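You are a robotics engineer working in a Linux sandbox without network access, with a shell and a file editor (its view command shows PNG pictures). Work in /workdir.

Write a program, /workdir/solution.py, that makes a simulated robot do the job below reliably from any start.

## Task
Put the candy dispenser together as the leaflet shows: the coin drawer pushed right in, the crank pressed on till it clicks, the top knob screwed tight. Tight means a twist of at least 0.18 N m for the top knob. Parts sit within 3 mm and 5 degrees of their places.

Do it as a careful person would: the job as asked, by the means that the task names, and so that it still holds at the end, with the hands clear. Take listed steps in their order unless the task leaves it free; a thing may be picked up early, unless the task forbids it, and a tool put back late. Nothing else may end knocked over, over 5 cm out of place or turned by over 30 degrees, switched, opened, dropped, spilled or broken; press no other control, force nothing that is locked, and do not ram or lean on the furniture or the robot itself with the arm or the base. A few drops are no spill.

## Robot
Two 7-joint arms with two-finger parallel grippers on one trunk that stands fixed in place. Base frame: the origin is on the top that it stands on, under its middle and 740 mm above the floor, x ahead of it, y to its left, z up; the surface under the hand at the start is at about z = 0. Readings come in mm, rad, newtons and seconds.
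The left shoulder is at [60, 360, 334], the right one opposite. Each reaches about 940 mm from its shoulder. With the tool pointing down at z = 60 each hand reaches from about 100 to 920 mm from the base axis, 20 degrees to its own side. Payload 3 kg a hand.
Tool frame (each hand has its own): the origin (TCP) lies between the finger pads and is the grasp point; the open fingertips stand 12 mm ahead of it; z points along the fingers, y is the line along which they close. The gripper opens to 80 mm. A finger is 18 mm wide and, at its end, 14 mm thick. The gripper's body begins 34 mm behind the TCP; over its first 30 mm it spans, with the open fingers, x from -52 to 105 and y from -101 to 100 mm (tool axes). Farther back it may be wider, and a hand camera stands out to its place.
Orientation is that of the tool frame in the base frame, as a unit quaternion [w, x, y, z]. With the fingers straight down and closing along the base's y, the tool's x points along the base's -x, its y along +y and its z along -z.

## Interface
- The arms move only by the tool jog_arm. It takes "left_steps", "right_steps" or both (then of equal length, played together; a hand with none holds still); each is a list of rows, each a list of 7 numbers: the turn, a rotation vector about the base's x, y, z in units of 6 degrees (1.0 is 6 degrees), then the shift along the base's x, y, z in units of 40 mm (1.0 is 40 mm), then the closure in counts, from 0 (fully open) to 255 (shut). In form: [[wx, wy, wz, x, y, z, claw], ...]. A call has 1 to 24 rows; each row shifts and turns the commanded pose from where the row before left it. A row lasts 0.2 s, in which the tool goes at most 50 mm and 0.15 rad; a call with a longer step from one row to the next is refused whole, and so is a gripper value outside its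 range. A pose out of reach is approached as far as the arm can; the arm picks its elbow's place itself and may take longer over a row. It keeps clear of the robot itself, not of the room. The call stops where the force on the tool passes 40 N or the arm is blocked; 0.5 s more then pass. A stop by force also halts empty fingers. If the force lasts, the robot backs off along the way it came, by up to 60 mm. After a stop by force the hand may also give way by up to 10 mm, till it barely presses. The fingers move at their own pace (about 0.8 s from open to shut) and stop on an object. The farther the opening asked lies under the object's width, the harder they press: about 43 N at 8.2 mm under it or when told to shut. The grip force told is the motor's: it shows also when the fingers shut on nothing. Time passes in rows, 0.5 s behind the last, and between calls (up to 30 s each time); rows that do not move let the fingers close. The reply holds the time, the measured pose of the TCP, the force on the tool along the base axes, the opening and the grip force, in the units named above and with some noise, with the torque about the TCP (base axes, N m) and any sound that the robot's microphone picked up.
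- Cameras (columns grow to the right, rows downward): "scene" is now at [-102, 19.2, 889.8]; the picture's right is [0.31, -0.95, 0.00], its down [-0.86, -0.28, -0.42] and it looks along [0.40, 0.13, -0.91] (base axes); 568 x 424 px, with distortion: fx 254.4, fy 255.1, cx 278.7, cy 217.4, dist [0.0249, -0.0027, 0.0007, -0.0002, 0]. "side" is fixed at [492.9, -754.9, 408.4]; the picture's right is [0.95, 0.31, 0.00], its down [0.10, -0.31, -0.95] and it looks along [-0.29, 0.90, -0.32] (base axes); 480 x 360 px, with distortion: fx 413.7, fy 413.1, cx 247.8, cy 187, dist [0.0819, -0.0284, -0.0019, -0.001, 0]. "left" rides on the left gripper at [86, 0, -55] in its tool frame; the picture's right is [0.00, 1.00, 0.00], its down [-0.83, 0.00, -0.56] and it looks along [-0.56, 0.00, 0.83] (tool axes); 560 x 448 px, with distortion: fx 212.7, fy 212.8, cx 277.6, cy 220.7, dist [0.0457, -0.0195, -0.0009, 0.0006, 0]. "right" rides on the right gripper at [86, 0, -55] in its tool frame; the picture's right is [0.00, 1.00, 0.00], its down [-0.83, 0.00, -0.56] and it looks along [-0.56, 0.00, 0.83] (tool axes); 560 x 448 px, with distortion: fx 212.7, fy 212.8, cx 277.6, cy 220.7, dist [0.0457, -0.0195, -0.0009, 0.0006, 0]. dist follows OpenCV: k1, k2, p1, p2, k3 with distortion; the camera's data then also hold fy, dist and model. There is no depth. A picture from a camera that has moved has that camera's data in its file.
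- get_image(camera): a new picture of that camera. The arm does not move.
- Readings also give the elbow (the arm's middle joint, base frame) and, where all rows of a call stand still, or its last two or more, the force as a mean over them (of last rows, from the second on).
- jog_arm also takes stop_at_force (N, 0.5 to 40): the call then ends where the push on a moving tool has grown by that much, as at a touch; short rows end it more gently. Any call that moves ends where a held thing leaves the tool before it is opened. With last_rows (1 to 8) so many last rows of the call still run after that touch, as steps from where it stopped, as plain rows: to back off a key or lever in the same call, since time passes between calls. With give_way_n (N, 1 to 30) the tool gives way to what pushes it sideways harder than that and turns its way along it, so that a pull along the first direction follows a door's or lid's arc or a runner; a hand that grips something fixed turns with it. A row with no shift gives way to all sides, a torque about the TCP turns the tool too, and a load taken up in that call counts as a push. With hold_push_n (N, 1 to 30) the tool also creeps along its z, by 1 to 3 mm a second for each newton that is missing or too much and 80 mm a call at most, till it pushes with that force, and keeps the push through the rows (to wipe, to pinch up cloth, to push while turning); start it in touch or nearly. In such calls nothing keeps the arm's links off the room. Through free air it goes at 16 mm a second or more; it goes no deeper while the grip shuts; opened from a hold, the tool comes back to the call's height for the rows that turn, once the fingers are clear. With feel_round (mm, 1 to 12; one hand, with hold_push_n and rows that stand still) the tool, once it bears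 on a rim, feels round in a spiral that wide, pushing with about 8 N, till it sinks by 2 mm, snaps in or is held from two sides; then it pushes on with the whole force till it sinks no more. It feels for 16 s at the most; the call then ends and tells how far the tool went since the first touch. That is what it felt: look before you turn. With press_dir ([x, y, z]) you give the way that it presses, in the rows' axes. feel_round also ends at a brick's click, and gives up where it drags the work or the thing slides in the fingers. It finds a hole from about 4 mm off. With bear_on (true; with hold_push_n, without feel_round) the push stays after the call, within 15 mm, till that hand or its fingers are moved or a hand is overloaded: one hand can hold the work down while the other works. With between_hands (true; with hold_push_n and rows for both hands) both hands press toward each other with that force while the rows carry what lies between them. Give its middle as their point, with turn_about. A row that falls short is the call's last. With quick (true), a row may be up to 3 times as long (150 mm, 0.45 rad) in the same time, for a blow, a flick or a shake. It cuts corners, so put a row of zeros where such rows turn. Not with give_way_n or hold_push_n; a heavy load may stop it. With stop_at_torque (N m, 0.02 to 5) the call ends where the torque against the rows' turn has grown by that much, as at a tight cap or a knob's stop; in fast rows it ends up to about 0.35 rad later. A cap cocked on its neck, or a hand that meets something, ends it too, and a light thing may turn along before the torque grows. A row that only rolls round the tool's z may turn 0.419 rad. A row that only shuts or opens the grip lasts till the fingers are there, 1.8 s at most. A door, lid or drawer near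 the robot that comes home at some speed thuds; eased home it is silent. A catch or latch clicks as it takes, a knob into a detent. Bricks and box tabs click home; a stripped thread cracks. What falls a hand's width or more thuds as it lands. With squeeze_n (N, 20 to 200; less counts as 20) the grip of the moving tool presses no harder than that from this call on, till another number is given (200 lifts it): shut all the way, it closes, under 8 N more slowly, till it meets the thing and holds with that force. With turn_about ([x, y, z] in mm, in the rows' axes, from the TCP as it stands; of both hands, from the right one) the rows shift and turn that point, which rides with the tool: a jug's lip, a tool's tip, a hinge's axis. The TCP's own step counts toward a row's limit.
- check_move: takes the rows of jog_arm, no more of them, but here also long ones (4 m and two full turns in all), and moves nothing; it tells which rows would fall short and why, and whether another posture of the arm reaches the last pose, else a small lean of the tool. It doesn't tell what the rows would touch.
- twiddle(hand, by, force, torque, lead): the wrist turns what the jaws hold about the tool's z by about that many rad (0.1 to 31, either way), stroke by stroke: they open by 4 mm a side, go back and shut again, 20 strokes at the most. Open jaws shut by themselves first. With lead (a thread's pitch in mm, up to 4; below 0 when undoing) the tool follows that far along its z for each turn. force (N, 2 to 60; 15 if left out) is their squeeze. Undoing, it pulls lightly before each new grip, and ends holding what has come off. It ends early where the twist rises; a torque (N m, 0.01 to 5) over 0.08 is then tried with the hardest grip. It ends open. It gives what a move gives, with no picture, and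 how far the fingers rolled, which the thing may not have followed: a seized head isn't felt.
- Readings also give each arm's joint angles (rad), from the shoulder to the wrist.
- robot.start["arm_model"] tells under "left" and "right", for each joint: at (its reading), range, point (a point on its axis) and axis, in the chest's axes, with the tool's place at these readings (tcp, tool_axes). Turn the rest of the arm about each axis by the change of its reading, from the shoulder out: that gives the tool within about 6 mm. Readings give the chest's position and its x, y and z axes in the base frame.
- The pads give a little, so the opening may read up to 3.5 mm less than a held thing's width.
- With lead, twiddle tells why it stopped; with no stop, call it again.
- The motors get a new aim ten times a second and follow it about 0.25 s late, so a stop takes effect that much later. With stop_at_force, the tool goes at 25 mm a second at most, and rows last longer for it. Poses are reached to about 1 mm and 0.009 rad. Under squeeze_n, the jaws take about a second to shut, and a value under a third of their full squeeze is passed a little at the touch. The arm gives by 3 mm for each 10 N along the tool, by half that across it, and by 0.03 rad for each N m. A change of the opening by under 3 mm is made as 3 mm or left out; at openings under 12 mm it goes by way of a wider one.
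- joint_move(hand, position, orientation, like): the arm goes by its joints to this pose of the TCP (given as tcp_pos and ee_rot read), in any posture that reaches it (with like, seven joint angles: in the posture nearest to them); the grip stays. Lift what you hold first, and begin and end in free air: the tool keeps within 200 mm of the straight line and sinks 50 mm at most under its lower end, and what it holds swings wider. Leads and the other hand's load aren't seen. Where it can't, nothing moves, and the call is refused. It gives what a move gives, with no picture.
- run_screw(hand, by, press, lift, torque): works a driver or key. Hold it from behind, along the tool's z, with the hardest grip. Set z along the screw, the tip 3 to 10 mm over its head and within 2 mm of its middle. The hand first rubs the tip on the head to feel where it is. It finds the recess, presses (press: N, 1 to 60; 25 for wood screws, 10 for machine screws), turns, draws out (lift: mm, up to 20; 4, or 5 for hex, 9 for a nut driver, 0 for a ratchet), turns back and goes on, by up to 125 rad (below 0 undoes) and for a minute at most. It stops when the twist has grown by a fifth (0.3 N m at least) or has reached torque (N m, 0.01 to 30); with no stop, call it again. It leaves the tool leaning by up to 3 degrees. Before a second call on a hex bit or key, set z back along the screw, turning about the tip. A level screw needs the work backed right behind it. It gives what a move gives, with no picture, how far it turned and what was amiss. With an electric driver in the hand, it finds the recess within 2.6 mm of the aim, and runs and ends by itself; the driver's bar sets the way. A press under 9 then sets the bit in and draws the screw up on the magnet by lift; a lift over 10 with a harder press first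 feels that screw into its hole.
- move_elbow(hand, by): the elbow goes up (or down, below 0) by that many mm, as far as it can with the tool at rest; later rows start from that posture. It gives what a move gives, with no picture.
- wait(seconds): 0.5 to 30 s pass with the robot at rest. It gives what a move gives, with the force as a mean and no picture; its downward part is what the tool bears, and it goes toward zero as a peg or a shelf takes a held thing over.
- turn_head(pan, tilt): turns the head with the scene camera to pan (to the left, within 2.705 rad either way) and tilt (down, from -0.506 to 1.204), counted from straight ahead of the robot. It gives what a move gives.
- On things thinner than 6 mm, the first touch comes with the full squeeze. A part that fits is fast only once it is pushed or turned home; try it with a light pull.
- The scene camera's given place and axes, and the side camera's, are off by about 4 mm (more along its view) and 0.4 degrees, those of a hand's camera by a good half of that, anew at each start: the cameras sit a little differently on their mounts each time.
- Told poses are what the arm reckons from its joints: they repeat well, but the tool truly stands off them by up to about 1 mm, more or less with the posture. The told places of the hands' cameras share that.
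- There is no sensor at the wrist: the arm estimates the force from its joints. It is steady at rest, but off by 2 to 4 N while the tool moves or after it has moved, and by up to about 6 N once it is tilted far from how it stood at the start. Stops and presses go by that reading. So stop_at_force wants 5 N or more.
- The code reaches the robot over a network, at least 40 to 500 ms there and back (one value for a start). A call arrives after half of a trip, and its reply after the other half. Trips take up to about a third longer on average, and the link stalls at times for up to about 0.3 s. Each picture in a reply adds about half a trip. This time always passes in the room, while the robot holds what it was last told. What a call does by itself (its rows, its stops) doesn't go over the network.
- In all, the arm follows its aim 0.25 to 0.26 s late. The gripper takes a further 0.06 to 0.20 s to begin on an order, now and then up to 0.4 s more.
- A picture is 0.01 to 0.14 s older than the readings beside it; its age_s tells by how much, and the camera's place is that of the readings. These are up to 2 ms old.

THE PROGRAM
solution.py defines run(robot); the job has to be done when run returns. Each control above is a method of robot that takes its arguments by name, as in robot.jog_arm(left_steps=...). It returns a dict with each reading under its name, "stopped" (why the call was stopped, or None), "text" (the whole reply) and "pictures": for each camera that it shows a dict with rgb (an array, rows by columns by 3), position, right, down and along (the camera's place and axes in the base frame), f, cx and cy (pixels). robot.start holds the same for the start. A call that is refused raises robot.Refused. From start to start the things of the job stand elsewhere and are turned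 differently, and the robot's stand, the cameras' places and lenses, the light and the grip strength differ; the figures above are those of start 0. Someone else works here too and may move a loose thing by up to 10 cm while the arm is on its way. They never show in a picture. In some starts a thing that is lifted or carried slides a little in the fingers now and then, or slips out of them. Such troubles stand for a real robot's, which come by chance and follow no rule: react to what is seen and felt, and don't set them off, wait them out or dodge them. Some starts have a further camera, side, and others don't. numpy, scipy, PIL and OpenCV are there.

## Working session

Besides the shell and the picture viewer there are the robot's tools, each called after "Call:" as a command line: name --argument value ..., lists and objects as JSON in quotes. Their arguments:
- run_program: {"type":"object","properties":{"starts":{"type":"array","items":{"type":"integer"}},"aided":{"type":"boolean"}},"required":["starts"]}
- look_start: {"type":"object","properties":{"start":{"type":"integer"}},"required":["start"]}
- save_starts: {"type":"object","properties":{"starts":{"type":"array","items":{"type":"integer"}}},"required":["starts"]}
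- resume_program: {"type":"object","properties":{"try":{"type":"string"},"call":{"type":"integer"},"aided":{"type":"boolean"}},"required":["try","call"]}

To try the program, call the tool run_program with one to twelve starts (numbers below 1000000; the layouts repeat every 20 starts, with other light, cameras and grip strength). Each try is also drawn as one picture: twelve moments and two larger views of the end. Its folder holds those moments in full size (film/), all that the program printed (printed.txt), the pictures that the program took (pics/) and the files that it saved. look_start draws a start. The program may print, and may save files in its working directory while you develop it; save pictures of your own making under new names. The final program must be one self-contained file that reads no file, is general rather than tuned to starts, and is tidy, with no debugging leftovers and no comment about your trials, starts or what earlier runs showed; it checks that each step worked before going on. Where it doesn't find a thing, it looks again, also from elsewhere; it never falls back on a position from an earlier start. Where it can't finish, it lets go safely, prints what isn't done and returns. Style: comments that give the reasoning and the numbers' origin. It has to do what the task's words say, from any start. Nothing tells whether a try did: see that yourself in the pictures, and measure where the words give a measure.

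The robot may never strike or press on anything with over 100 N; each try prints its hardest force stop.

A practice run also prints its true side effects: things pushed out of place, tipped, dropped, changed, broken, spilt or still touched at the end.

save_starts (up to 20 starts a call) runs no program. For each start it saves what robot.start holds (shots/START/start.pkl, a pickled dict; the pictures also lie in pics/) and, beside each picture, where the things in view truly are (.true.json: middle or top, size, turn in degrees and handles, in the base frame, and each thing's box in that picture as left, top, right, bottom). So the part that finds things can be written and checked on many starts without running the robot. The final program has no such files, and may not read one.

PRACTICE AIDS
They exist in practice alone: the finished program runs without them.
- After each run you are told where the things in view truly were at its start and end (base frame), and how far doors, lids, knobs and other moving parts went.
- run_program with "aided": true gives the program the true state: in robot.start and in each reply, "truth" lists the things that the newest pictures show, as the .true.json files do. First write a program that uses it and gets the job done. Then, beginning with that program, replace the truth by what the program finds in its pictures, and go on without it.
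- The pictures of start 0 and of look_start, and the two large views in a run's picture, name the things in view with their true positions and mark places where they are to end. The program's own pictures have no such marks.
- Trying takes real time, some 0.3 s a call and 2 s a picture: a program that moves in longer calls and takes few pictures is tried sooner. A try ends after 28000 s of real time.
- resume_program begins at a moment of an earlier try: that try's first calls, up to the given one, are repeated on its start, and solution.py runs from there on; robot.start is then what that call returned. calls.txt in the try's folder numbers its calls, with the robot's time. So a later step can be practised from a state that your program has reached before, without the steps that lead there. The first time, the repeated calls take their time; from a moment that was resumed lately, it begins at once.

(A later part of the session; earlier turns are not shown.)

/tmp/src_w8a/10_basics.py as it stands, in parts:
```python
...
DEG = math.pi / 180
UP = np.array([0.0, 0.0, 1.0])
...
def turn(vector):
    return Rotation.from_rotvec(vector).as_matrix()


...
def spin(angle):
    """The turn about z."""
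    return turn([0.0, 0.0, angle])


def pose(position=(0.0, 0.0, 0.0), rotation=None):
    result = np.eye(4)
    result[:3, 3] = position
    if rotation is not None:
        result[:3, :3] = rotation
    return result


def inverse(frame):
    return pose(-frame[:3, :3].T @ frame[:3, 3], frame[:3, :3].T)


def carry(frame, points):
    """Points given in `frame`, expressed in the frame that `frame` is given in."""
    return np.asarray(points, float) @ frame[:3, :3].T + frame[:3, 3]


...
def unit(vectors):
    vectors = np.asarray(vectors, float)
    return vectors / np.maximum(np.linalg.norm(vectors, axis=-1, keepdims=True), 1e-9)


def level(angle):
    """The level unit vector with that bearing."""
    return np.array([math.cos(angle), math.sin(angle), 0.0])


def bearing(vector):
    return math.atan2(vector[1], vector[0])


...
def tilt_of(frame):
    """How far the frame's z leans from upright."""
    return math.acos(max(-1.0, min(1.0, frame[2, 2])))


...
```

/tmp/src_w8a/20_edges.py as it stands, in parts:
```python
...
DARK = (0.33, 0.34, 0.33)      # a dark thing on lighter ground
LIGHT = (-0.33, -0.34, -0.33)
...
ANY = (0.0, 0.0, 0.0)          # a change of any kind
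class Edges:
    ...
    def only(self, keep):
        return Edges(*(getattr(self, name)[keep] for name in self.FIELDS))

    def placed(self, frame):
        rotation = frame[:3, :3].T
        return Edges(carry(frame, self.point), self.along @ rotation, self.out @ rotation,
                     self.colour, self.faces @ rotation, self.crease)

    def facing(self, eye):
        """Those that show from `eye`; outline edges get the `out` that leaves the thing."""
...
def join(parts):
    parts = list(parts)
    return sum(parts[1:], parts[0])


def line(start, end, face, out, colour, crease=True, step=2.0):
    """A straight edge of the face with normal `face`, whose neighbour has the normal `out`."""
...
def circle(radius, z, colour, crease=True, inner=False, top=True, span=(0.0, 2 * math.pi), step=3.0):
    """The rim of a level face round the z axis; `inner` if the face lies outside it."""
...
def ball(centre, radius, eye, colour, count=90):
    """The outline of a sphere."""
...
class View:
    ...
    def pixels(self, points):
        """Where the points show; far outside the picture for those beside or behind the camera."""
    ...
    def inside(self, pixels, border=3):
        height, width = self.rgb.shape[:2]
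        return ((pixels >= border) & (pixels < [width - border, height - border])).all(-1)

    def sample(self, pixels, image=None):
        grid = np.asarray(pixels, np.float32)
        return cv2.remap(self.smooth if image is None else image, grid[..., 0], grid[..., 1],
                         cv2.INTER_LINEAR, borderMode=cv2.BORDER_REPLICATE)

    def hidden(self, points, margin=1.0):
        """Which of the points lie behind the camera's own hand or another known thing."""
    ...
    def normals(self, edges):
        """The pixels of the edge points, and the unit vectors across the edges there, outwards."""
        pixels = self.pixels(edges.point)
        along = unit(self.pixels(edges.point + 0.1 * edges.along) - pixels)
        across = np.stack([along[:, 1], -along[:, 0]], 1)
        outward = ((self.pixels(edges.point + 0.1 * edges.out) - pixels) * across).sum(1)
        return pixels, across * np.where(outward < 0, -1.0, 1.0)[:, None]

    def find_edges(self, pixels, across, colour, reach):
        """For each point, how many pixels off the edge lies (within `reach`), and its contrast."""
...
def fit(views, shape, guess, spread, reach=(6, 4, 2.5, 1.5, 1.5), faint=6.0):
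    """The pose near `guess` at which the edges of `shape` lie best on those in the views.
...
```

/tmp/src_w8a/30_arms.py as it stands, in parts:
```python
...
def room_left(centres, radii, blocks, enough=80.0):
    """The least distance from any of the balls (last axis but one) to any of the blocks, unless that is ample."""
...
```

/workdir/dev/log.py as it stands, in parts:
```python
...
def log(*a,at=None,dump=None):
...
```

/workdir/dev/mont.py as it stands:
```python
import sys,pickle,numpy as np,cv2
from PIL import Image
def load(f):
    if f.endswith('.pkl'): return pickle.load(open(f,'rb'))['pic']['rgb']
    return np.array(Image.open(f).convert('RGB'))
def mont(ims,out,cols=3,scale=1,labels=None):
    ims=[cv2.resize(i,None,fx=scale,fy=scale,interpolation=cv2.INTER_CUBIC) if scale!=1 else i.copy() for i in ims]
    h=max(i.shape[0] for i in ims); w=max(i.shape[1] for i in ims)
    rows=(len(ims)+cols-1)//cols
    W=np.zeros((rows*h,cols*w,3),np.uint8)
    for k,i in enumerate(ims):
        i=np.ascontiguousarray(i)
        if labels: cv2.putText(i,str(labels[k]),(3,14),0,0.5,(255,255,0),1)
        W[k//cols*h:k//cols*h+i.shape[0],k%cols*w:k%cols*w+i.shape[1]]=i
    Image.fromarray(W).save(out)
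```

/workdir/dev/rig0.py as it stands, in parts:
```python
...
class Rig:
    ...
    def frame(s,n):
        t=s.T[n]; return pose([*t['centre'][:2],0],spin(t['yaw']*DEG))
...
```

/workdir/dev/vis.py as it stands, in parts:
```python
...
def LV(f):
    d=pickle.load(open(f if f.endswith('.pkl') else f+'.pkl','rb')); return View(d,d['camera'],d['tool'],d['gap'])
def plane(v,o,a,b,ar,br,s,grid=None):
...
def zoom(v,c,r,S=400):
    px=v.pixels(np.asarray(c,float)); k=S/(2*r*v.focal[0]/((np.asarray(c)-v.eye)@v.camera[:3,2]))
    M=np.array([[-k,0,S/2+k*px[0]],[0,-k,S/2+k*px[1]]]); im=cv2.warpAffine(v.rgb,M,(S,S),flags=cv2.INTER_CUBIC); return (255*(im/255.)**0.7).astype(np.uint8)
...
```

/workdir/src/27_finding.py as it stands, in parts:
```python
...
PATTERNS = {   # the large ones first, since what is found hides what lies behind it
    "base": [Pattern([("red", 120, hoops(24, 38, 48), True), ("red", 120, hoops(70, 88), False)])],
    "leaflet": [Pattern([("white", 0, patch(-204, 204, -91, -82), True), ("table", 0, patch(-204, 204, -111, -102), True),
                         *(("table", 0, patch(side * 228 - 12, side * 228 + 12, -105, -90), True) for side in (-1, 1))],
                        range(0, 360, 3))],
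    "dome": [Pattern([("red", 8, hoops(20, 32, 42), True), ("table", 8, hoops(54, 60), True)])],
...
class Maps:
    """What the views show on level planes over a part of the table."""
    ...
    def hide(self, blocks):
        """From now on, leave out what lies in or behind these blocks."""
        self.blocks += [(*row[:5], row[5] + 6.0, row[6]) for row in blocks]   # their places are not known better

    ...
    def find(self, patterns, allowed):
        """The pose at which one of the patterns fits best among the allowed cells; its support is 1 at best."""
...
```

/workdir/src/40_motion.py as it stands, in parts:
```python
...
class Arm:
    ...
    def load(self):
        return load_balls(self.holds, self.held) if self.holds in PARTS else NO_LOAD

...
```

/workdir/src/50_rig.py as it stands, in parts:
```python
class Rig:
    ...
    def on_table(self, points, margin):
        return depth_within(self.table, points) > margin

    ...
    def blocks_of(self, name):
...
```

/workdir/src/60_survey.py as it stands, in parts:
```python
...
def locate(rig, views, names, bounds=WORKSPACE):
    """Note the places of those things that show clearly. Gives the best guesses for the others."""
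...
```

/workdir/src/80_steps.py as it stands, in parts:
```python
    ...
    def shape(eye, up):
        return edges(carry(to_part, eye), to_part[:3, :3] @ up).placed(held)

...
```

```bash
cd /workdir && cat > /tmp/a.py <<'E'
exec(open('dev/vis.py').read())
ims=[]
for r,k in (('037_start121',49),('037_start121',50),('034_start103',8),('034_start103',9),('034_start103',12),('034_start103',21)):
    d=pickle.load(open('runs/%s/v%03d.pkl'%(r,k),'rb')); t=d['T'].get('globe'); print(r,k,t,d['camera'][:3,3])
    v=LV('runs/%s/v%03d'%(r,k)); im=zoom(v,t['centre'],80,420).astype(np.float32)
    m=np.median(im,(0,1)); im=np.clip((im-m)*2.8+128,0,255).astype(np.uint8); ims.append(im)
im=np.vstack([np.hstack(ims[:3]),np.hstack(ims[3:])])
cv2.imwrite('/tmp/g.png',im[...,::-1])
E
python3 /tmp/a.py; python3 - <<'E'
import pickle,glob
for f in sorted(glob.glob('/workdir/runs/034_start103/v*.pkl')):
    t=pickle.load(open(f,'rb'))['T'].get('globe')
    if t: print(f[-8:],t['centre'],t['yaw'],t['tilt'],t['foot_top_z'])
E
```

```text
037_start121 49 {'name': 'dispenser globe', 'centre': [336.0, -91.0, 65.0], 'size': [121.0, 121.0, 105.0], 'yaw': -136.0, 'tilt': 42, 'foot_top_z': [-19.0, 150.0]} [292.05 -14.66 499.34]
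037_start121 50 {'name': 'dispenser globe', 'centre': [336.0, -91.0, 65.0], 'size': [121.0, 121.0, 105.0], 'yaw': -136.0, 'tilt': 42, 'foot_top_z': [-19.0, 150.0]} [291.41 -17.56 231.09]
034_start103 8 {'name': 'dispenser globe', 'centre': [383.0, 298.0, 58.0], 'size': [121.0, 121.0, 105.0], 'yaw': -122.0, 'tilt': 108, 'foot_top_z': [-35.0, 151.0]} [491.81 329.65 430.03]
034_start103 9 {'name': 'dispenser globe', 'centre': [383.0, 298.0, 58.0], 'size': [121.0, 121.0, 105.0], 'yaw': -122.0, 'tilt': 108, 'foot_top_z': [-35.0, 151.0]} [412.37 310.58 252.21]
034_start103 12 {'name': 'dispenser globe', 'centre': [386.0, 305.0, 57.0], 'size': [121.0, 121.0, 105.0], 'yaw': -123.0, 'tilt': 107, 'foot_top_z': [-39.0, 153.0]} [360.81 303.69 273.21]
034_start103 21 {'name': 'dispenser globe', 'centre': [383.0, 366.0, 58.0], 'size': [121.0, 121.0, 105.0], 'yaw': 167.0, 'tilt': 125, 'foot_top_z': [-27.0, 143.0]} [384.16 233.15 181.92]
v001.pkl [463.0, 273.0, 53.0] -91.0 0 [0.0, 105.0]
v002.pkl [463.0, 273.0, 53.0] -91.0 0 [0.0, 105.0]
v003.pkl [463.0, 273.0, 53.0] -91.0 0 [0.0, 105.0]
v004.pkl [463.0, 273.0, 53.0] -91.0 0 [0.0, 105.0]
v005.pkl [463.0, 273.0, 53.0] -91.0 0 [0.0, 105.0]
v006.pkl [463.0, 273.0, 53.0] -91.0 0 [0.0, 105.0]
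v007.pkl [383.0, 298.0, 58.0] -122.0 108 [-35.0, 151.0]
v008.pkl [383.0, 298.0, 58.0] -122.0 108 [-35.0, 151.0]
v009.pkl [383.0, 298.0, 58.0] -122.0 108 [-35.0, 151.0]
v010.pkl [386.0, 305.0, 57.0] -123.0 107 [-39.0, 153.0]
v011.pkl [386.0, 305.0, 57.0] -123.0 107 [-39.0, 153.0]
v012.pkl [386.0, 305.0, 57.0] -123.0 107 [-39.0, 153.0]
v013.pkl [386.0, 303.0, 57.0] -122.0 107 [-39.0, 153.0]
v014.pkl [386.0, 303.0, 57.0] -122.0 107 [-39.0, 153.0]
v015.pkl [386.0, 303.0, 57.0] -122.0 107 [-39.0, 153.0]
v016.pkl [386.0, 303.0, 57.0] -122.0 107 [-39.0, 153.0]
v017.pkl [386.0, 303.0, 57.0] -122.0 107 [-39.0, 153.0]
v018.pkl [386.0, 303.0, 57.0] -122.0 107 [-39.0, 153.0]
v019.pkl [383.0, 366.0, 58.0] 167.0 125 [-27.0, 143.0]
v020.pkl [383.0, 366.0, 58.0] 167.0 125 [-27.0, 143.0]
v021.pkl [383.0, 366.0, 58.0] 167.0 125 [-27.0, 143.0]
v022.pkl [383.0, 366.0, 58.0] 167.0 125 [-27.0, 143.0]
v023.pkl [383.0, 366.0, 58.0] 167.0 125 [-27.0, 143.0]
v024.pkl [383.0, 366.0, 58.0] 167.0 125 [-27.0, 143.0]
```

View /tmp/g.png

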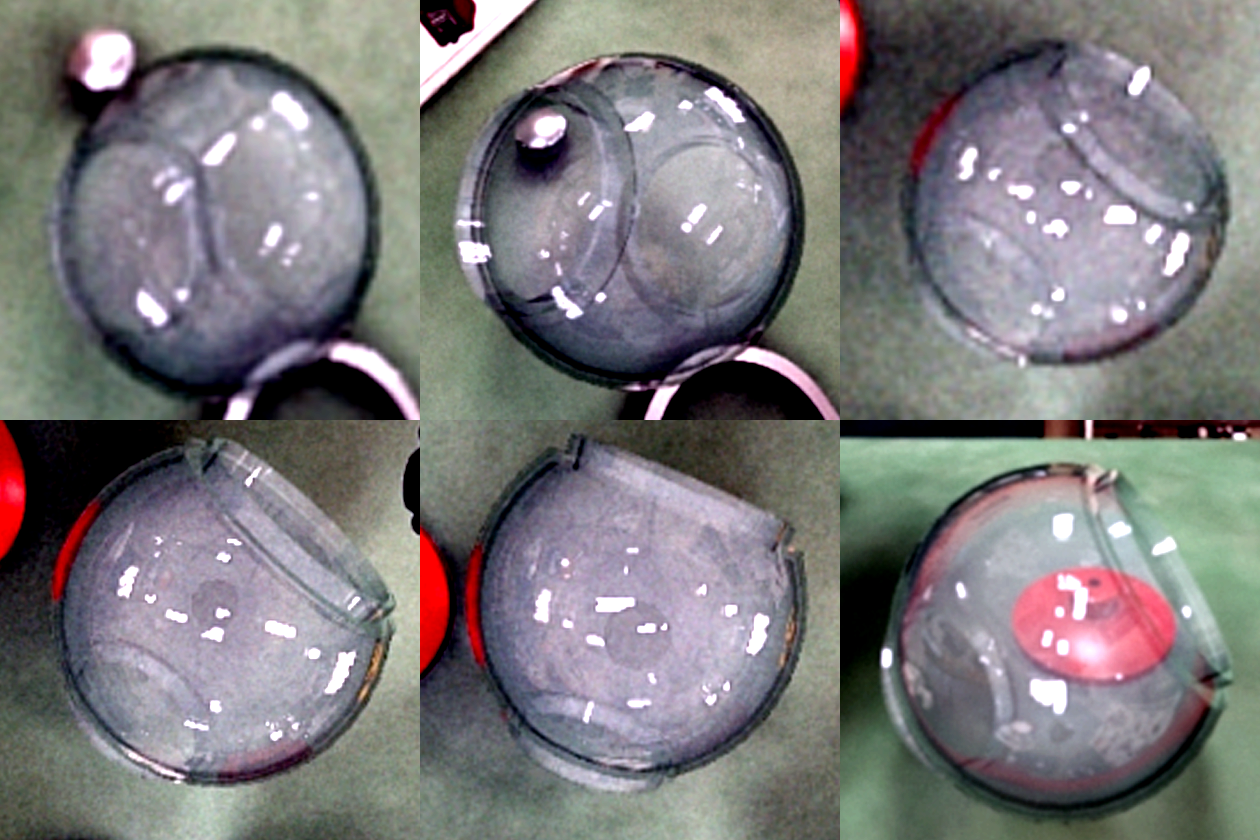

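```bash
cd /workdir && cat > /tmp/a.py <<'E'
exec(open('dev/vis.py').read())
ims=[]
for k,az in ((12,None),(15,None)):
    d=pickle.load(open('runs/034_start103/v%03d.pkl'%k,'rb')); t=d['T']['globe']
    v=LV('runs/034_start103/v%03d'%k)
    f=fit([v],lambda e,u: ball(np.zeros(3),61.1,e,DARK),pose([*t['centre'][:2],60]),[6,6,3,0,0,0],reach=(9,6,4,2.5,1.5))
    c=f.frame[:3,3]; print(c,f.support,t['centre'],v.eye)
    off=np.array(t['centre'])-c; print(off,bearing(off)/DEG)
    az=bearing(off); T=107*DEG
    best=None
    for a in np.arange(0,360,4)*DEG:
        ax=math.sin(T)*level(a)+math.cos(T)*UP
        F=pose(c-47.2*ax,spin(a)@turn([0,T,0]))
        r=fit([v],lambda e,u: join([circle(32.8,105,ANY),circle(40,0,ANY)]),F,[0.01,0.01,0.01,0.01,0.01,0],reach=(3,2))
        if best is None or r.support>best[0]: best=(r.support,a/DEG,F)
    print(best[:2]); F=best[2]
    im=plane(v,F[:3,3],F[:3,1],F[:3,2],(-70,70),(-10,115),0.2,None).astype(np.float32)
    m=np.median(im,(0,1)); im=np.clip((im-m)*3.5+128,0,255).astype(np.uint8)
    for g in range(-70,70,10): cv2.line(im,(int((g+70)/.2),0),(int((g+70)/.2),8),(255,255,0),1); cv2.putText(im,str(g),(int((g+70)/.2)-8,20),0,0.35,(255,255,0),1)
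    for g in range(-10,115,10): cv2.line(im,(0,int((115-g)/.2)),(8,int((115-g)/.2)),(255,255,0),1); cv2.putText(im,str(g),(10,int((115-g)/.2)+4),0,0.35,(255,255,0),1)
    ims.append(im)
cv2.imwrite('/tmp/g.png',np.hstack(ims)[...,::-1])
E
python3 /tmp/a.py
```

```text
[390.6  302.42  58.52] 0.5697062730064543 [386.0, 305.0, 57.0] [360.81 303.69 273.21]
[-4.6   2.58 -1.52] 150.70964507473482
(0.5176616587944567, np.float64(160.0))
[389.47 298.97  53.85] 0.5516813710108005 [386.0, 303.0, 57.0] [377.38 293.26 275.9 ]
[-3.47  4.03  3.15] 130.71386948233453
(0.35564593748080303, np.float64(152.0))
```

View /tmp/g.png

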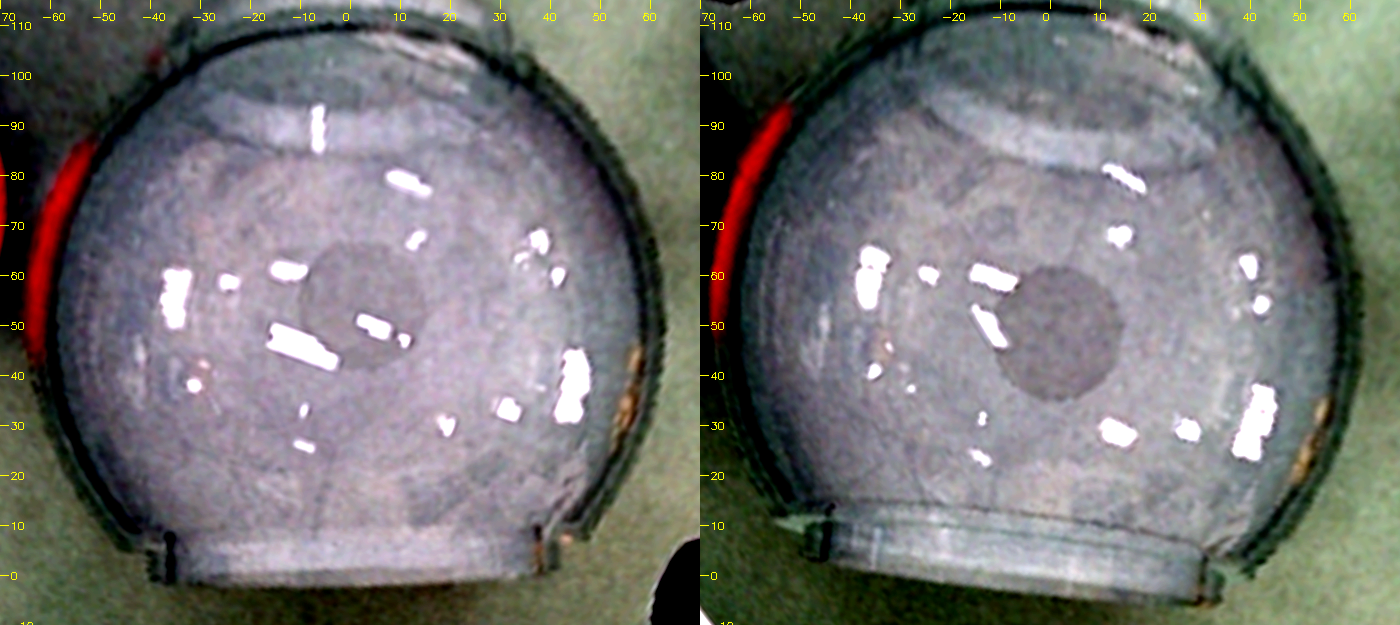

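```bash
cd /workdir && cat > /tmp/a.py <<'E'
exec(open('dev/vis.py').read())
import time
def collars(col):
    return join(circle(r,z,col,crease=False,inner=r==ri,top=z==zt) for ri,ro,zb,zt in ((30.4,32.8,98.5,105.),(37.,39.5,0.,7.)) for r in (ri,ro) for z in (zb,zt))
def mk(col):
    C=collars(col).placed(pose(-47.2*UP)); return lambda e,u: C.facing(e)
def score(views,shape,F,reach=2.0,faint=5):
    s=[]
    for v in views:
        e=shape(carry(inverse(F),v.eye),F[2,:3]).placed(F)
        e=e.only(v.inside(v.pixels(e.point))&~v.hidden(e.point))
        px,ac=v.normals(e); off,con=v.find_edges(px,ac,e.colour,reach)
        s.append(np.minimum(con/faint,1)**2)
    return np.concatenate(s).mean()
cases=[('037_start121',[50]),('037_start121',[49,50]),('037_start121',[48,49]),('034_start103',[9]),('034_start103',[8,9]),('034_start103',[12]),('034_start103',[12,15,18]),('034_start103',[21]),('034_start103',[20,21]),('037_start121',[46]),('037_start121',[45,46]),('034_start103',[6])]
for r,ks in cases:
    t=pickle.load(open('runs/%s/v%03d.pkl'%(r,ks[-1]),'rb'))['T']['globe']
    vs=[LV('runs/%s/v%03d'%(r,k)) for k in ks]
    z=60 if t['tilt'] else 47.2
    f=fit(vs,lambda e,u: ball(np.zeros(3),61.1,e,DARK),pose([*t['centre'][:2],z]),[6,6,1,0,0,0],reach=(9,6,4,2.5,1.5))
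    c=f.frame[:3,3]
    print(r,ks,'tilt',t['tilt'],'centre',c,round(f.support,2),'off az %.0f'%(bearing(np.array(t['centre'])-c)/DEG))
    for nm,col in (('light',LIGHT),('any',ANY)):
        sh=mk(col); t0=time.time()
        Fs=[pose(c,spin(a)@turn([0,T,0])) for T in np.arange(0,181,7.5)*DEG for a in np.linspace(0,2*math.pi,max(1,round(48*math.sin(T))),endpoint=False)]
        S=np.array([score(vs,sh,F,2.5) for F in Fs]); o=np.argsort(-S)[:12]
        R=sorted((fit(vs,sh,Fs[k],[1,1,1,0.1,0.1,0],reach=(4,2.5,1.5,1.5),faint=5) for k in o),key=lambda f:-f.support)
        out=[]
        for f in R:
            if all(f.frame[:3,2]@g.frame[:3,2]<0.97 for g in out): out.append(f)
        print('   ',nm,['T%.0f az%.0f s%.2f'%(tilt_of(f.frame)/DEG,bearing(f.frame[:3,2])/DEG,f.support) for f in out[:3]],'%.1fs'%(time.time()-t0))
E
OMP_NUM_THREADS=1 python3 /tmp/a.py
```

```text
037_start121 [50] tilt 42 centre [333.94 -92.87  61.16] 0.8 off az 42
    light ['T39 az48 s0.29', 'T68 az91 s0.25', 'T95 az155 s0.24'] 1.4s
    any ['T38 az60 s0.42', 'T96 az120 s0.37', 'T104 az133 s0.37'] 1.3s
037_start121 [49, 50] tilt 42 centre [333.88 -92.8   61.16] 0.77 off az 40
    light ['T44 az43 s0.28', 'T95 az155 s0.27', 'T98 az136 s0.22'] 2.6s
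    any ['T37 az49 s0.44', 'T96 az156 s0.42', 'T143 az22 s0.42'] 2.7s
037_start121 [48, 49] tilt 42 centre [333.62 -94.05  59.93] 0.7 off az 52
    light ['T33 az42 s0.28', 'T37 az68 s0.25', 'T160 az-101 s0.24'] 2.7s
    any ['T37 az49 s0.48', 'T86 az-32 s0.47', 'T95 az156 s0.44'] 2.6s
034_start103 [9] tilt 108 centre [387.52 296.09  59.89] 0.44 off az 157
    light ['T109 az156 s0.42', 'T2 az-108 s0.21', 'T128 az37 s0.21'] 1.3s
    any ['T107 az156 s0.51', 'T75 az148 s0.37', 'T83 az44 s0.34'] 1.3s
034_start103 [8, 9] tilt 108 centre [387.95 293.34  59.47] 0.35 off az 137
    light ['T108 az154 s0.36', 'T172 az-57 s0.21', 'T51 az28 s0.21'] 2.6s
    any ['T109 az155 s0.52', 'T74 az119 s0.35', 'T73 az-127 s0.35'] 2.8s
034_start103 [12] tilt 107 centre [390.47 302.52  59.12] 0.54 off az 151
    light ['T108 az159 s0.45', 'T88 az54 s0.22', 'T103 az72 s0.21'] 1.6s
    any ['T108 az159 s0.52', 'T66 az64 s0.37', 'T89 az53 s0.37'] 1.5s
034_start103 [12, 15, 18] tilt 107 centre [390.34 301.46  59.03] 0.34 off az 160
    light ['T108 az158 s0.32', 'T99 az69 s0.17', 'T59 az144 s0.16'] 4.1s
    any ['T108 az158 s0.41', 'T76 az61 s0.30', 'T74 az45 s0.26'] 4.1s
034_start103 [21] tilt 125 centre [386.7  366.25  60.  ] 0.47 off az -176
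    light ['T126 az178 s0.32', 'T99 az-68 s0.17', 'T119 az-162 s0.17'] 1.4s
    any ['T127 az179 s0.42', 'T142 az36 s0.27', 'T29 az136 s0.27'] 1.4s
034_start103 [20, 21] tilt 125 centre [387.57 364.9   60.64] 0.45 off az 166
    light ['T126 az178 s0.32', 'T68 az-138 s0.18', 'T142 az50 s0.16'] 2.7s
    any ['T126 az178 s0.43', 'T121 az60 s0.32', 'T61 az-113 s0.30'] 2.6s
037_start121 [46] tilt 0 centre [490.13 203.82  46.92] 0.69 off az 12
    light ['T5 az131 s0.36', 'T174 az120 s0.35', 'T158 az141 s0.18'] 1.2s
    any ['T1 az10 s0.58', 'T171 az176 s0.42', 'T69 az-122 s0.41'] 1.3s
037_start121 [45, 46] tilt 0 centre [490.09 203.88  46.81] 0.75 off az 7
    light ['T179 az18 s0.33', 'T6 az70 s0.31', 'T165 az-60 s0.25'] 2.9s
    any ['T5 az125 s0.52', 'T73 az33 s0.39', 'T98 az157 s0.37'] 2.8s
034_start103 [6] tilt 0 centre [461.95 274.12  47.48] 0.96 off az -47
    light ['T178 az-42 s0.43', 'T6 az41 s0.34', 'T98 az51 s0.23'] 1.2s
    any ['T1 az39 s0.66', 'T103 az-118 s0.33', 'T104 az-155 s0.30'] 1.3s
```

```bash
cd /workdir && cat > /tmp/b.py <<'E'
exec(open('/tmp/a.py').read().split("cases=")[0])
cases=[('037_start121',[50]),('037_start121',[49]),('037_start121',[48]),('037_start121',[48,49,50]),('034_start103',[8]),('034_start103',[9]),('034_start103',[8,9]),('034_start103',[12]),('034_start103',[11,12]),('034_start103',[21]),('034_start103',[20]),('034_start103',[20,21]),('037_start121',[46]),('037_start121',[45]),('034_start103',[6]),('034_start103',[5])]
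AX=np.array([math.sin(T)*level(a)+math.cos(T)*UP for T in np.arange(0,181,5)*DEG for a in np.linspace(0,2*math.pi,max(1,round(72*math.sin(T))),endpoint=False)])
def walls(v,c,feat):
    way=unit(c-v.eye); a=unit(np.cross(way,[1,0,0.1])); b=np.cross(way,a)
    g=np.array([(x,y) for x in np.arange(-54,55,2.) for y in np.arange(-54,55,2.) if x*x+y*y<54**2])
    P=c+g[:,:1]*a+g[:,1:]*b; px=v.pixels(P); ok=v.inside(px)&~v.hidden(P); P,px,g=P[ok],px[ok],g[ok]
    L=np.log(v.sample(px[None])[0]+4)
    y={'grey':(L[:,0]+L[:,2])/2-L[:,1],'blue':L[:,2]-L[:,1],'bright':L[:,1],'B':L[:,2]}[feat]
    m=np.median(y); s=np.median(np.abs(y-m)); keep=np.abs(y-m)<5*s
    keep&=L[:,1]<np.median(L[:,1])+0.25
    P,y,g=P[keep],y[keep],g[keep]
    d=unit(P-v.eye); t=d@(c-v.eye); mid=v.eye+t[:,None]*d-c; h=np.sqrt(np.maximum(60**2-(mid**2).sum(1),0))
    n=0
    for sg in (-1,1):
        z=(mid+sg*h[:,None]*d)@AX.T; n=n+((z<51.5)&(z>-47))*1.0
    r=(g**2).sum(1)/54**2
    B=np.column_stack([r**0,r,r**2,g/54,g[:,0]*g[:,1]/54**2,(g[:,0]**2-g[:,1]**2)/54**2][:int(os.environ.get('NB',4))]); Q=np.linalg.qr(B)[0]
    y=y-Q@(Q.T@y); n=n-Q@(Q.T@n)
    return (y@n)/(np.linalg.norm(y)*np.maximum(np.linalg.norm(n,axis=0),1e-6))
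for r,ks in cases:
    t=pickle.load(open('runs/%s/v%03d.pkl'%(r,ks[-1]),'rb'))['T']['globe']
    vs=[LV('runs/%s/v%03d'%(r,k)) for k in ks]
    z=60 if t['tilt'] else 47.2
    f=fit(vs,lambda e,u: ball(np.zeros(3),61.1,e,DARK),pose([*t['centre'][:2],z]),[6,6,1,0,0,0],reach=(9,6,4,2.5,1.5))
    c=f.frame[:3,3]
    print(r,ks,'tilt',t['tilt'],'off az %.0f'%(bearing(np.array(t['centre'])-c)/DEG))
    for feat in ('grey','blue','bright'):
        S=np.mean([walls(v,c,feat) for v in vs],0); out=[]
        for k in np.argsort(-S):
            if all(AX[k]@AX[j]<0.9 for j in out): out.append(k)
            if len(out)==3: break
        print('   ',feat,['T%.0f az%.0f s%.2f'%(math.acos(AX[k,2])/DEG,bearing(AX[k])/DEG,S[k]) for k in out])
E
OMP_NUM_THREADS=1 python3 /tmp/b.py
```

```text
037_start121 [50] tilt 42 off az 42
    grey ['T140 az-172 s0.36', 'T35 az26 s0.33', 'T35 az-26 s0.32']
    blue ['T40 az39 s0.45', 'T135 az-155 s0.43', 'T155 az-120 s0.32']
    bright ['T145 az167 s0.54', 'T90 az150 s0.53', 'T20 az0 s0.52']
037_start121 [49] tilt 42 off az 30
    grey ['T155 az-132 s0.26', 'T30 az160 s0.22', 'T80 az-81 s0.22']
    blue ['T155 az-132 s0.35', 'T40 az31 s0.31', 'T30 az170 s0.26']
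    bright ['T125 az140 s0.63', 'T75 az139 s0.63', 'T100 az-35 s0.61']
037_start121 [48] tilt 42 off az 56
    grey ['T85 az-90 s0.34', 'T165 az-133 s0.32', 'T45 az71 s0.32']
    blue ['T45 az56 s0.32', 'T165 az-133 s0.32', 'T135 az71 s0.26']
    bright ['T120 az145 s0.46', 'T120 az-35 s0.46', 'T70 az-42 s0.45']
037_start121 [48, 49, 50] tilt 42 off az 42
    grey ['T160 az-144 s0.27', 'T45 az35 s0.20', 'T80 az-81 s0.18']
    blue ['T45 az49 s0.33', 'T155 az-132 s0.31', 'T130 az-151 s0.21']
    bright ['T120 az145 s0.47', 'T50 az-33 s0.47', 'T115 az-44 s0.45']
034_start103 [8] tilt 108 off az 140
    grey ['T110 az-64 s0.49', 'T70 az122 s0.45', 'T105 az129 s0.44']
    blue ['T120 az-64 s0.38', 'T110 az143 s0.36', 'T75 az118 s0.35']
    bright ['T85 az-85 s0.33', 'T75 az93 s0.32', 'T110 az-95 s0.30']
034_start103 [9] tilt 108 off az 157
    grey ['T120 az-46 s0.37', 'T65 az127 s0.35', 'T120 az145 s0.31']
    blue ['T105 az149 s0.36', 'T120 az-41 s0.35', 'T90 az-30 s0.34']
    bright ['T30 az60 s0.31', 'T110 az-106 s0.26', 'T80 az-96 s0.25']
034_start103 [8, 9] tilt 108 off az 137
    grey ['T110 az-58 s0.41', 'T65 az127 s0.39', 'T105 az134 s0.38']
    blue ['T105 az149 s0.36', 'T120 az-52 s0.36', 'T60 az134 s0.35']
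    bright ['T85 az-85 s0.27', 'T105 az-103 s0.26', 'T105 az98 s0.26']
034_start103 [12] tilt 107 off az 151
    grey ['T165 az-19 s0.15', 'T20 az-130 s0.13', 'T150 az-80 s0.12']
    blue ['T135 az0 s0.14', 'T40 az172 s0.13', 'T90 az40 s0.13']
    bright ['T105 az41 s0.28', 'T90 az-130 s0.27', 'T30 az-130 s0.26']
034_start103 [11, 12] tilt 107 off az 146
    grey ['T135 az0 s0.18', 'T35 az-9 s0.16', 'T145 az158 s0.15']
    blue ['T135 az0 s0.17', 'T35 az-18 s0.17', 'T40 az164 s0.15']
    bright ['T100 az46 s0.24', 'T25 az96 s0.24', 'T80 az-127 s0.23']
034_start103 [21] tilt 125 off az -176
    grey ['T115 az-161 s0.48', 'T70 az26 s0.48', 'T50 az-7 s0.42']
    blue ['T125 az177 s0.36', 'T45 az-7 s0.36', 'T135 az120 s0.33']
    bright ['T70 az-148 s0.42', 'T115 az22 s0.41', 'T45 az-120 s0.35']
034_start103 [20] tilt 125 off az 171
    grey ['T130 az-13 s0.53', 'T100 az142 s0.48', 'T45 az169 s0.48']
    blue ['T145 az0 s0.35', 'T75 az-41 s0.34', 'T65 az161 s0.31']
    bright ['T55 az-110 s0.47', 'T95 az-130 s0.44', 'T95 az50 s0.41']
034_start103 [20, 21] tilt 125 off az 166
    grey ['T55 az-24 s0.32', 'T130 az157 s0.29', 'T45 az-56 s0.27']
    blue ['T135 az120 s0.22', 'T70 az-26 s0.20', 'T115 az-100 s0.19']
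    bright ['T85 az-135 s0.35', 'T50 az-111 s0.33', 'T115 az50 s0.32']
037_start121 [46] tilt 0 off az 12
    grey ['T5 az180 s0.58', 'T145 az97 s0.49', 'T40 az-78 s0.48']
    blue ['T0 az0 s0.61', 'T140 az94 s0.50', 'T40 az-78 s0.48']
    bright ['T145 az132 s0.59', 'T5 az180 s0.58', 'T95 az-50 s0.57']
037_start121 [45] tilt 0 off az -29
    grey ['T0 az0 s0.54', 'T30 az120 s0.28', 'T170 az-28 s0.24']
    blue ['T0 az0 s0.69', 'T170 az-55 s0.30', 'T30 az130 s0.23']
    bright ['T0 az0 s0.56', 'T70 az122 s0.32', 'T140 az125 s0.29']
034_start103 [6] tilt 0 off az -47
    grey ['T0 az0 s0.53', 'T70 az90 s0.23', 'T105 az-77 s0.23']
    blue ['T0 az0 s0.64', 'T170 az138 s0.22', 'T100 az-91 s0.17']
    bright ['T0 az0 s0.49', 'T170 az138 s0.26', 'T100 az-51 s0.25']
034_start103 [5] tilt 0 off az -31
    grey ['T0 az0 s0.42', 'T70 az-16 s0.22', 'T175 az180 s0.21']
    blue ['T0 az0 s0.48', 'T65 az-33 s0.25', 'T170 az166 s0.25']
    bright ['T0 az0 s0.39', 'T65 az-11 s0.37', 'T160 az158 s0.36']
```

```bash
cd /workdir && cat dev/dump.py; cat > /tmp/a.py <<'E'
exec(open('dev/vis.py').read())
d=pickle.load(open('runs/037_start137/v030.pkl','rb')); print({k:(t['centre'],t['tilt'],t['yaw']) for k,t in d['T'].items()}); print({k:f[:3,3] for k,f in d['places'].items()}, d['camera'][:3,3])
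d2=pickle.load(open('runs/037_start137/v029.pkl','rb')); print({k:(t['centre'],t['tilt']) for k,t in d2['T'].items()})
v=LV('runs/037_start137/v030')
im=cv2.resize(v.rgb[::-1,::-1],None,fx=1.5,fy=1.5,interpolation=cv2.INTER_CUBIC)
z=zoom(v,[290,-320,0],110,672)
cv2.imwrite('/tmp/g.png',np.hstack([im,z])[...,::-1])
E
python3 /tmp/a.py
```

```text
exec(open('/workdir/dev/vis.py').read())
import time
def log(*a,**k): print(*a)
class Stub:
    class Refused(Exception): pass
def load(f):
    d=pickle.load(open('/workdir/runs/'+f+'.pkl','rb')); r=Stub(); r.start=d['start']; g=Rig(r); g.reply=d['reply']
    for k in('places','built','missing','table','setbacks'): setattr(g,k,d[k])
    for a,m in zip(g.arms,d['arms']): a.__dict__.update(m)
    return g,d['plan']
{'base': ([505.0, 101.0, 134.0], 0, -61.0), 'wheel': ([251.0, -76.0, 11.0], 0, 102.0), 'guard': ([326.0, -343.0, 9.0], 0, -86.0), 'gasket': ([263.0, 66.0, 5.0], 0, 70.0), 'globe': ([454.0, 267.0, 53.0], 0, -115.0), 'ring': ([395.0, -123.0, 6.0], 0, 96.0), 'dome': ([320.0, 428.0, 14.0], 0, 17.0), 'drawer': ([470.0, 81.0, 20.0], 0, -61.0), 'crank': ([286.0, -312.0, 9.0], 90, 20.0), 'knob': ([531.0, 510.0, 13.0], 0, -169.0), 'leaflet': ([588.0, -212.0, 133.0], 0, -90.0)}
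{'base': array([507.3 , 102.14,   0.  ]), 'leaflet': array([ 585., -213.,    0.]), 'dome': array([318., 426.,   0.]), 'guard': array([ 306., -324.,    0.]), 'wheel': array([249., -78.,   0.]), 'gasket': array([261.,  66.,   0.]), 'ring': array([ 393., -126.,    0.]), 'globe': array([453., 270.,   0.]), 'knob': array([530., 510.,   0.])} [ 234.72 -217.8   445.79]
{'base': ([505.0, 101.0, 134.0], 0), 'wheel': ([251.0, -76.0, 11.0], 0), 'guard': ([307.0, -322.0, 9.0], 0), 'gasket': ([263.0, 66.0, 5.0], 0), 'globe': ([454.0, 267.0, 53.0], 0), 'ring': ([395.0, -123.0, 6.0], 0), 'dome': ([320.0, 428.0, 14.0], 0), 'drawer': ([470.0, 81.0, 20.0], 0), 'crank': ([156.0, -272.0, 9.0], 101), 'knob': ([531.0, 510.0, 13.0], 0), 'leaflet': ([588.0, -212.0, 133.0], 0)}
```

View /tmp/g.png

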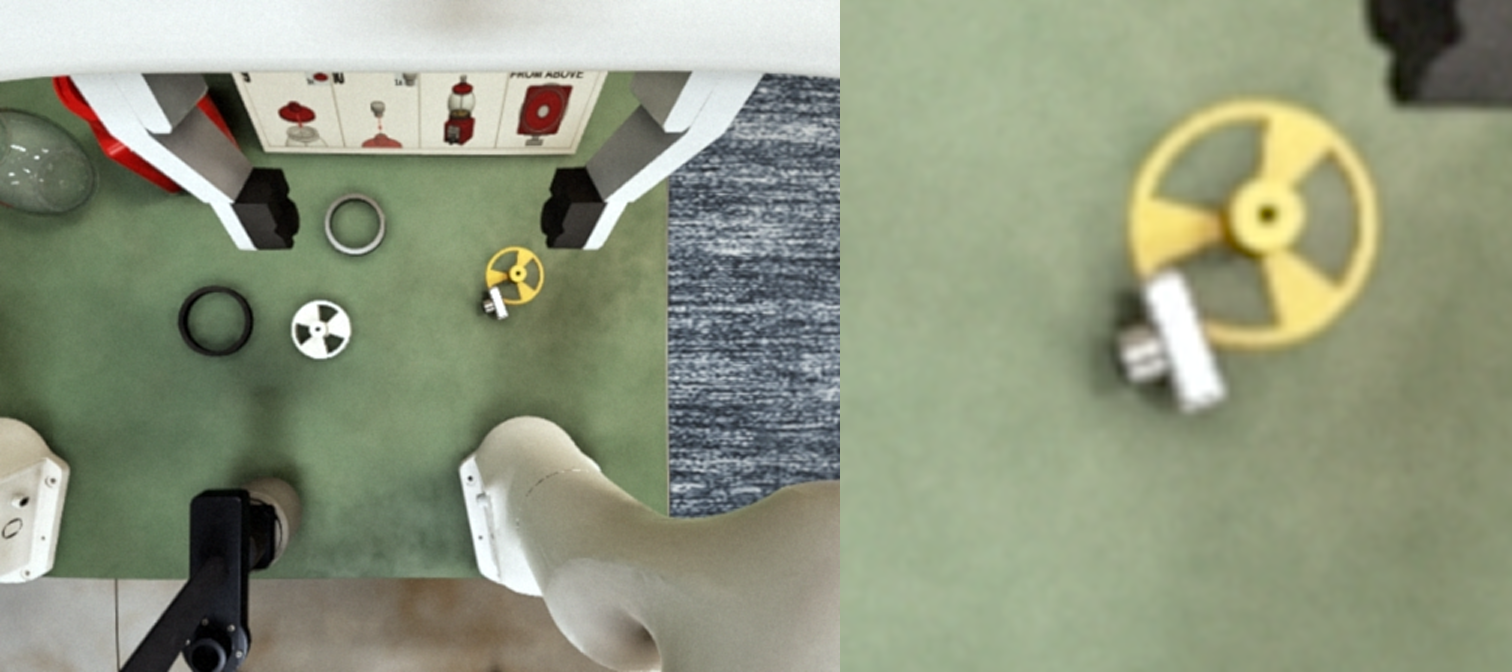

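```bash
cd /workdir && cat > /tmp/a.py <<'E'
exec(open('dev/dump.py').read())
g,_=load('037_start137/d03')
v=LV('runs/037_start137/v030')
def log(*a,at=None): print(*a, None if at[1] is None else at[1][:3,3])
del g.places['crank']
locate(g,[v],['crank','guard','wheel','ring'])
for marg in (6,0,-6,-12,-100):
    maps=Maps([v]); maps.hide(g.fixed)
    maps.blocks+=[(*r[:5],max(r[5]+marg,0.1),r[6]) for n in g.places if n in('guard',) for r in g.blocks_of(n)]
    maps.hide([r for n in g.places if n not in('guard','crank') for r in g.blocks_of(n)])
    al=g.on_table(maps.cells,10.)&(room_left(maps.cells[...,None,:],np.zeros(1),g.fixed)>15)
    f=maps.find(PATTERNS['crank'],al); print(marg,f.support,f.frame[:3,3])
    al&=np.linalg.norm(maps.cells[...,:2]-[286,-312],axis=-1)<20
    f=maps.find(PATTERNS['crank'],al); print('   true',f.support,f.frame[:3,3])
E
python3 /tmp/a.py
```

```text
find guard 0.7631831765174866 [ 327. -345.    0.]
find wheel 0.9143505692481995 [252. -78.   0.]
find ring 0.9283701181411743 [ 396. -123.    0.]
find crank 0.7809052467346191 [ 282.74 -299.2    11.7 ]
6 0.7809052467346191 [ 282.74 -299.2    11.7 ]
   true 0.7809052467346191 [ 282.74 -299.2    11.7 ]
0 0.6346573233604431 [ 282.74 -299.2    11.7 ]
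   true 0.6346573233604431 [ 282.74 -299.2    11.7 ]
-6 0.6033296585083008 [ 363. -150.    0.]
   true 0.45405304431915283 [ 285.  -299.    11.7]
-12 0.6033296585083008 [ 363. -150.    0.]
   true 0.4150748550891876 [ 282.74 -299.2    11.7 ]
-100 0.6033296585083008 [ 363. -150.    0.]
   true 0.41850876808166504 [ 293.26 -324.5    11.7 ]
```

```bash
cd /workdir && cp -r src /tmp/src_w9a && cat dev/ed.py && cat dev/mkres.py dev/res.py && cat build.sh
```

```text
def sub(f,a,b):
    f='/workdir/src/'+f; s=open(f).read(); assert s.count(a)==1,(f,a,s.count(a)); open(f,'w').write(s.replace(a,b))
# usage: mkres.py RUN VIEW [until] [pushed] [prep code]   -> writes dev/state.py
import sys,pickle,glob,numpy as np
run,view=sys.argv[1],int(sys.argv[2]); until=sys.argv[3] if len(sys.argv)>3 else None
pushed=len(sys.argv)>4 and sys.argv[4]=='1'; prep=sys.argv[5] if len(sys.argv)>5 else 'pass'
d=pickle.load(open('/workdir/runs/%s/v%03d.pkl'%(run,view),'rb')); mounts={}
for f in sorted(glob.glob('/workdir/runs/%s/v*.pkl'%run)):
    e=pickle.load(open(f,'rb'))
    n=e.get('arm') or ('right' if e['other'][0][0][1]>0 else 'left')
    mounts[n]=(np.linalg.inv(e['tool'])@e['camera']).tolist()
st=dict(table=d['table'].tolist(),places={k:v.tolist() for k,v in d['places'].items()},built=d['built'],mounts=mounts,held=None if d['held'] is None else d['held'].tolist(),holds=d['holds'])
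open('/workdir/dev/state.py','w').write('\nSTATE=%r\nUNTIL=%r\nPUSHED=%r\ndef PREP(rig):\n    %s\n'%(st,until,pushed,prep))
print(d['built'],list(d['places']),d['holds'],list(mounts))

# resume helper: rebuild the rig's knowledge from a saved view, and go on with the steps from there
def restore(robot,run_dir,view,mounts=None):
    rig=Rig(robot); d=STATE
    rig.table=np.array(d['table'],np.float32); rig.places={k:np.array(v) for k,v in d['places'].items()}; rig.built=list(d['built'])
    for a in rig.arms: a.mount=np.array(d['mounts'][a.name])
    return rig
def run(robot):
    rig=restore(robot,None,None)
    PREP(rig)
    steps=[("placing the base", place_base)] if 'drawer' not in rig.built else []
    for name, part in PARTS.items():
        steps.append((f"putting on the {part.title}", lambda rig, name=name: put_on(rig, name)))
        if name == "drawer" and not PUSHED: steps.append(("pushing the drawer home", push_drawer))
        if name==UNTIL: break
    else: steps.append(("tightening the knob", tighten_knob))
    for t,s in steps:
        log('STEP',t); persist(rig,s)
    log('END')
#!/bin/bash
cd /workdir; cat src/*.py "$@" > solution.py; python3 -c "import ast;ast.parse(open('solution.py').read())"
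```

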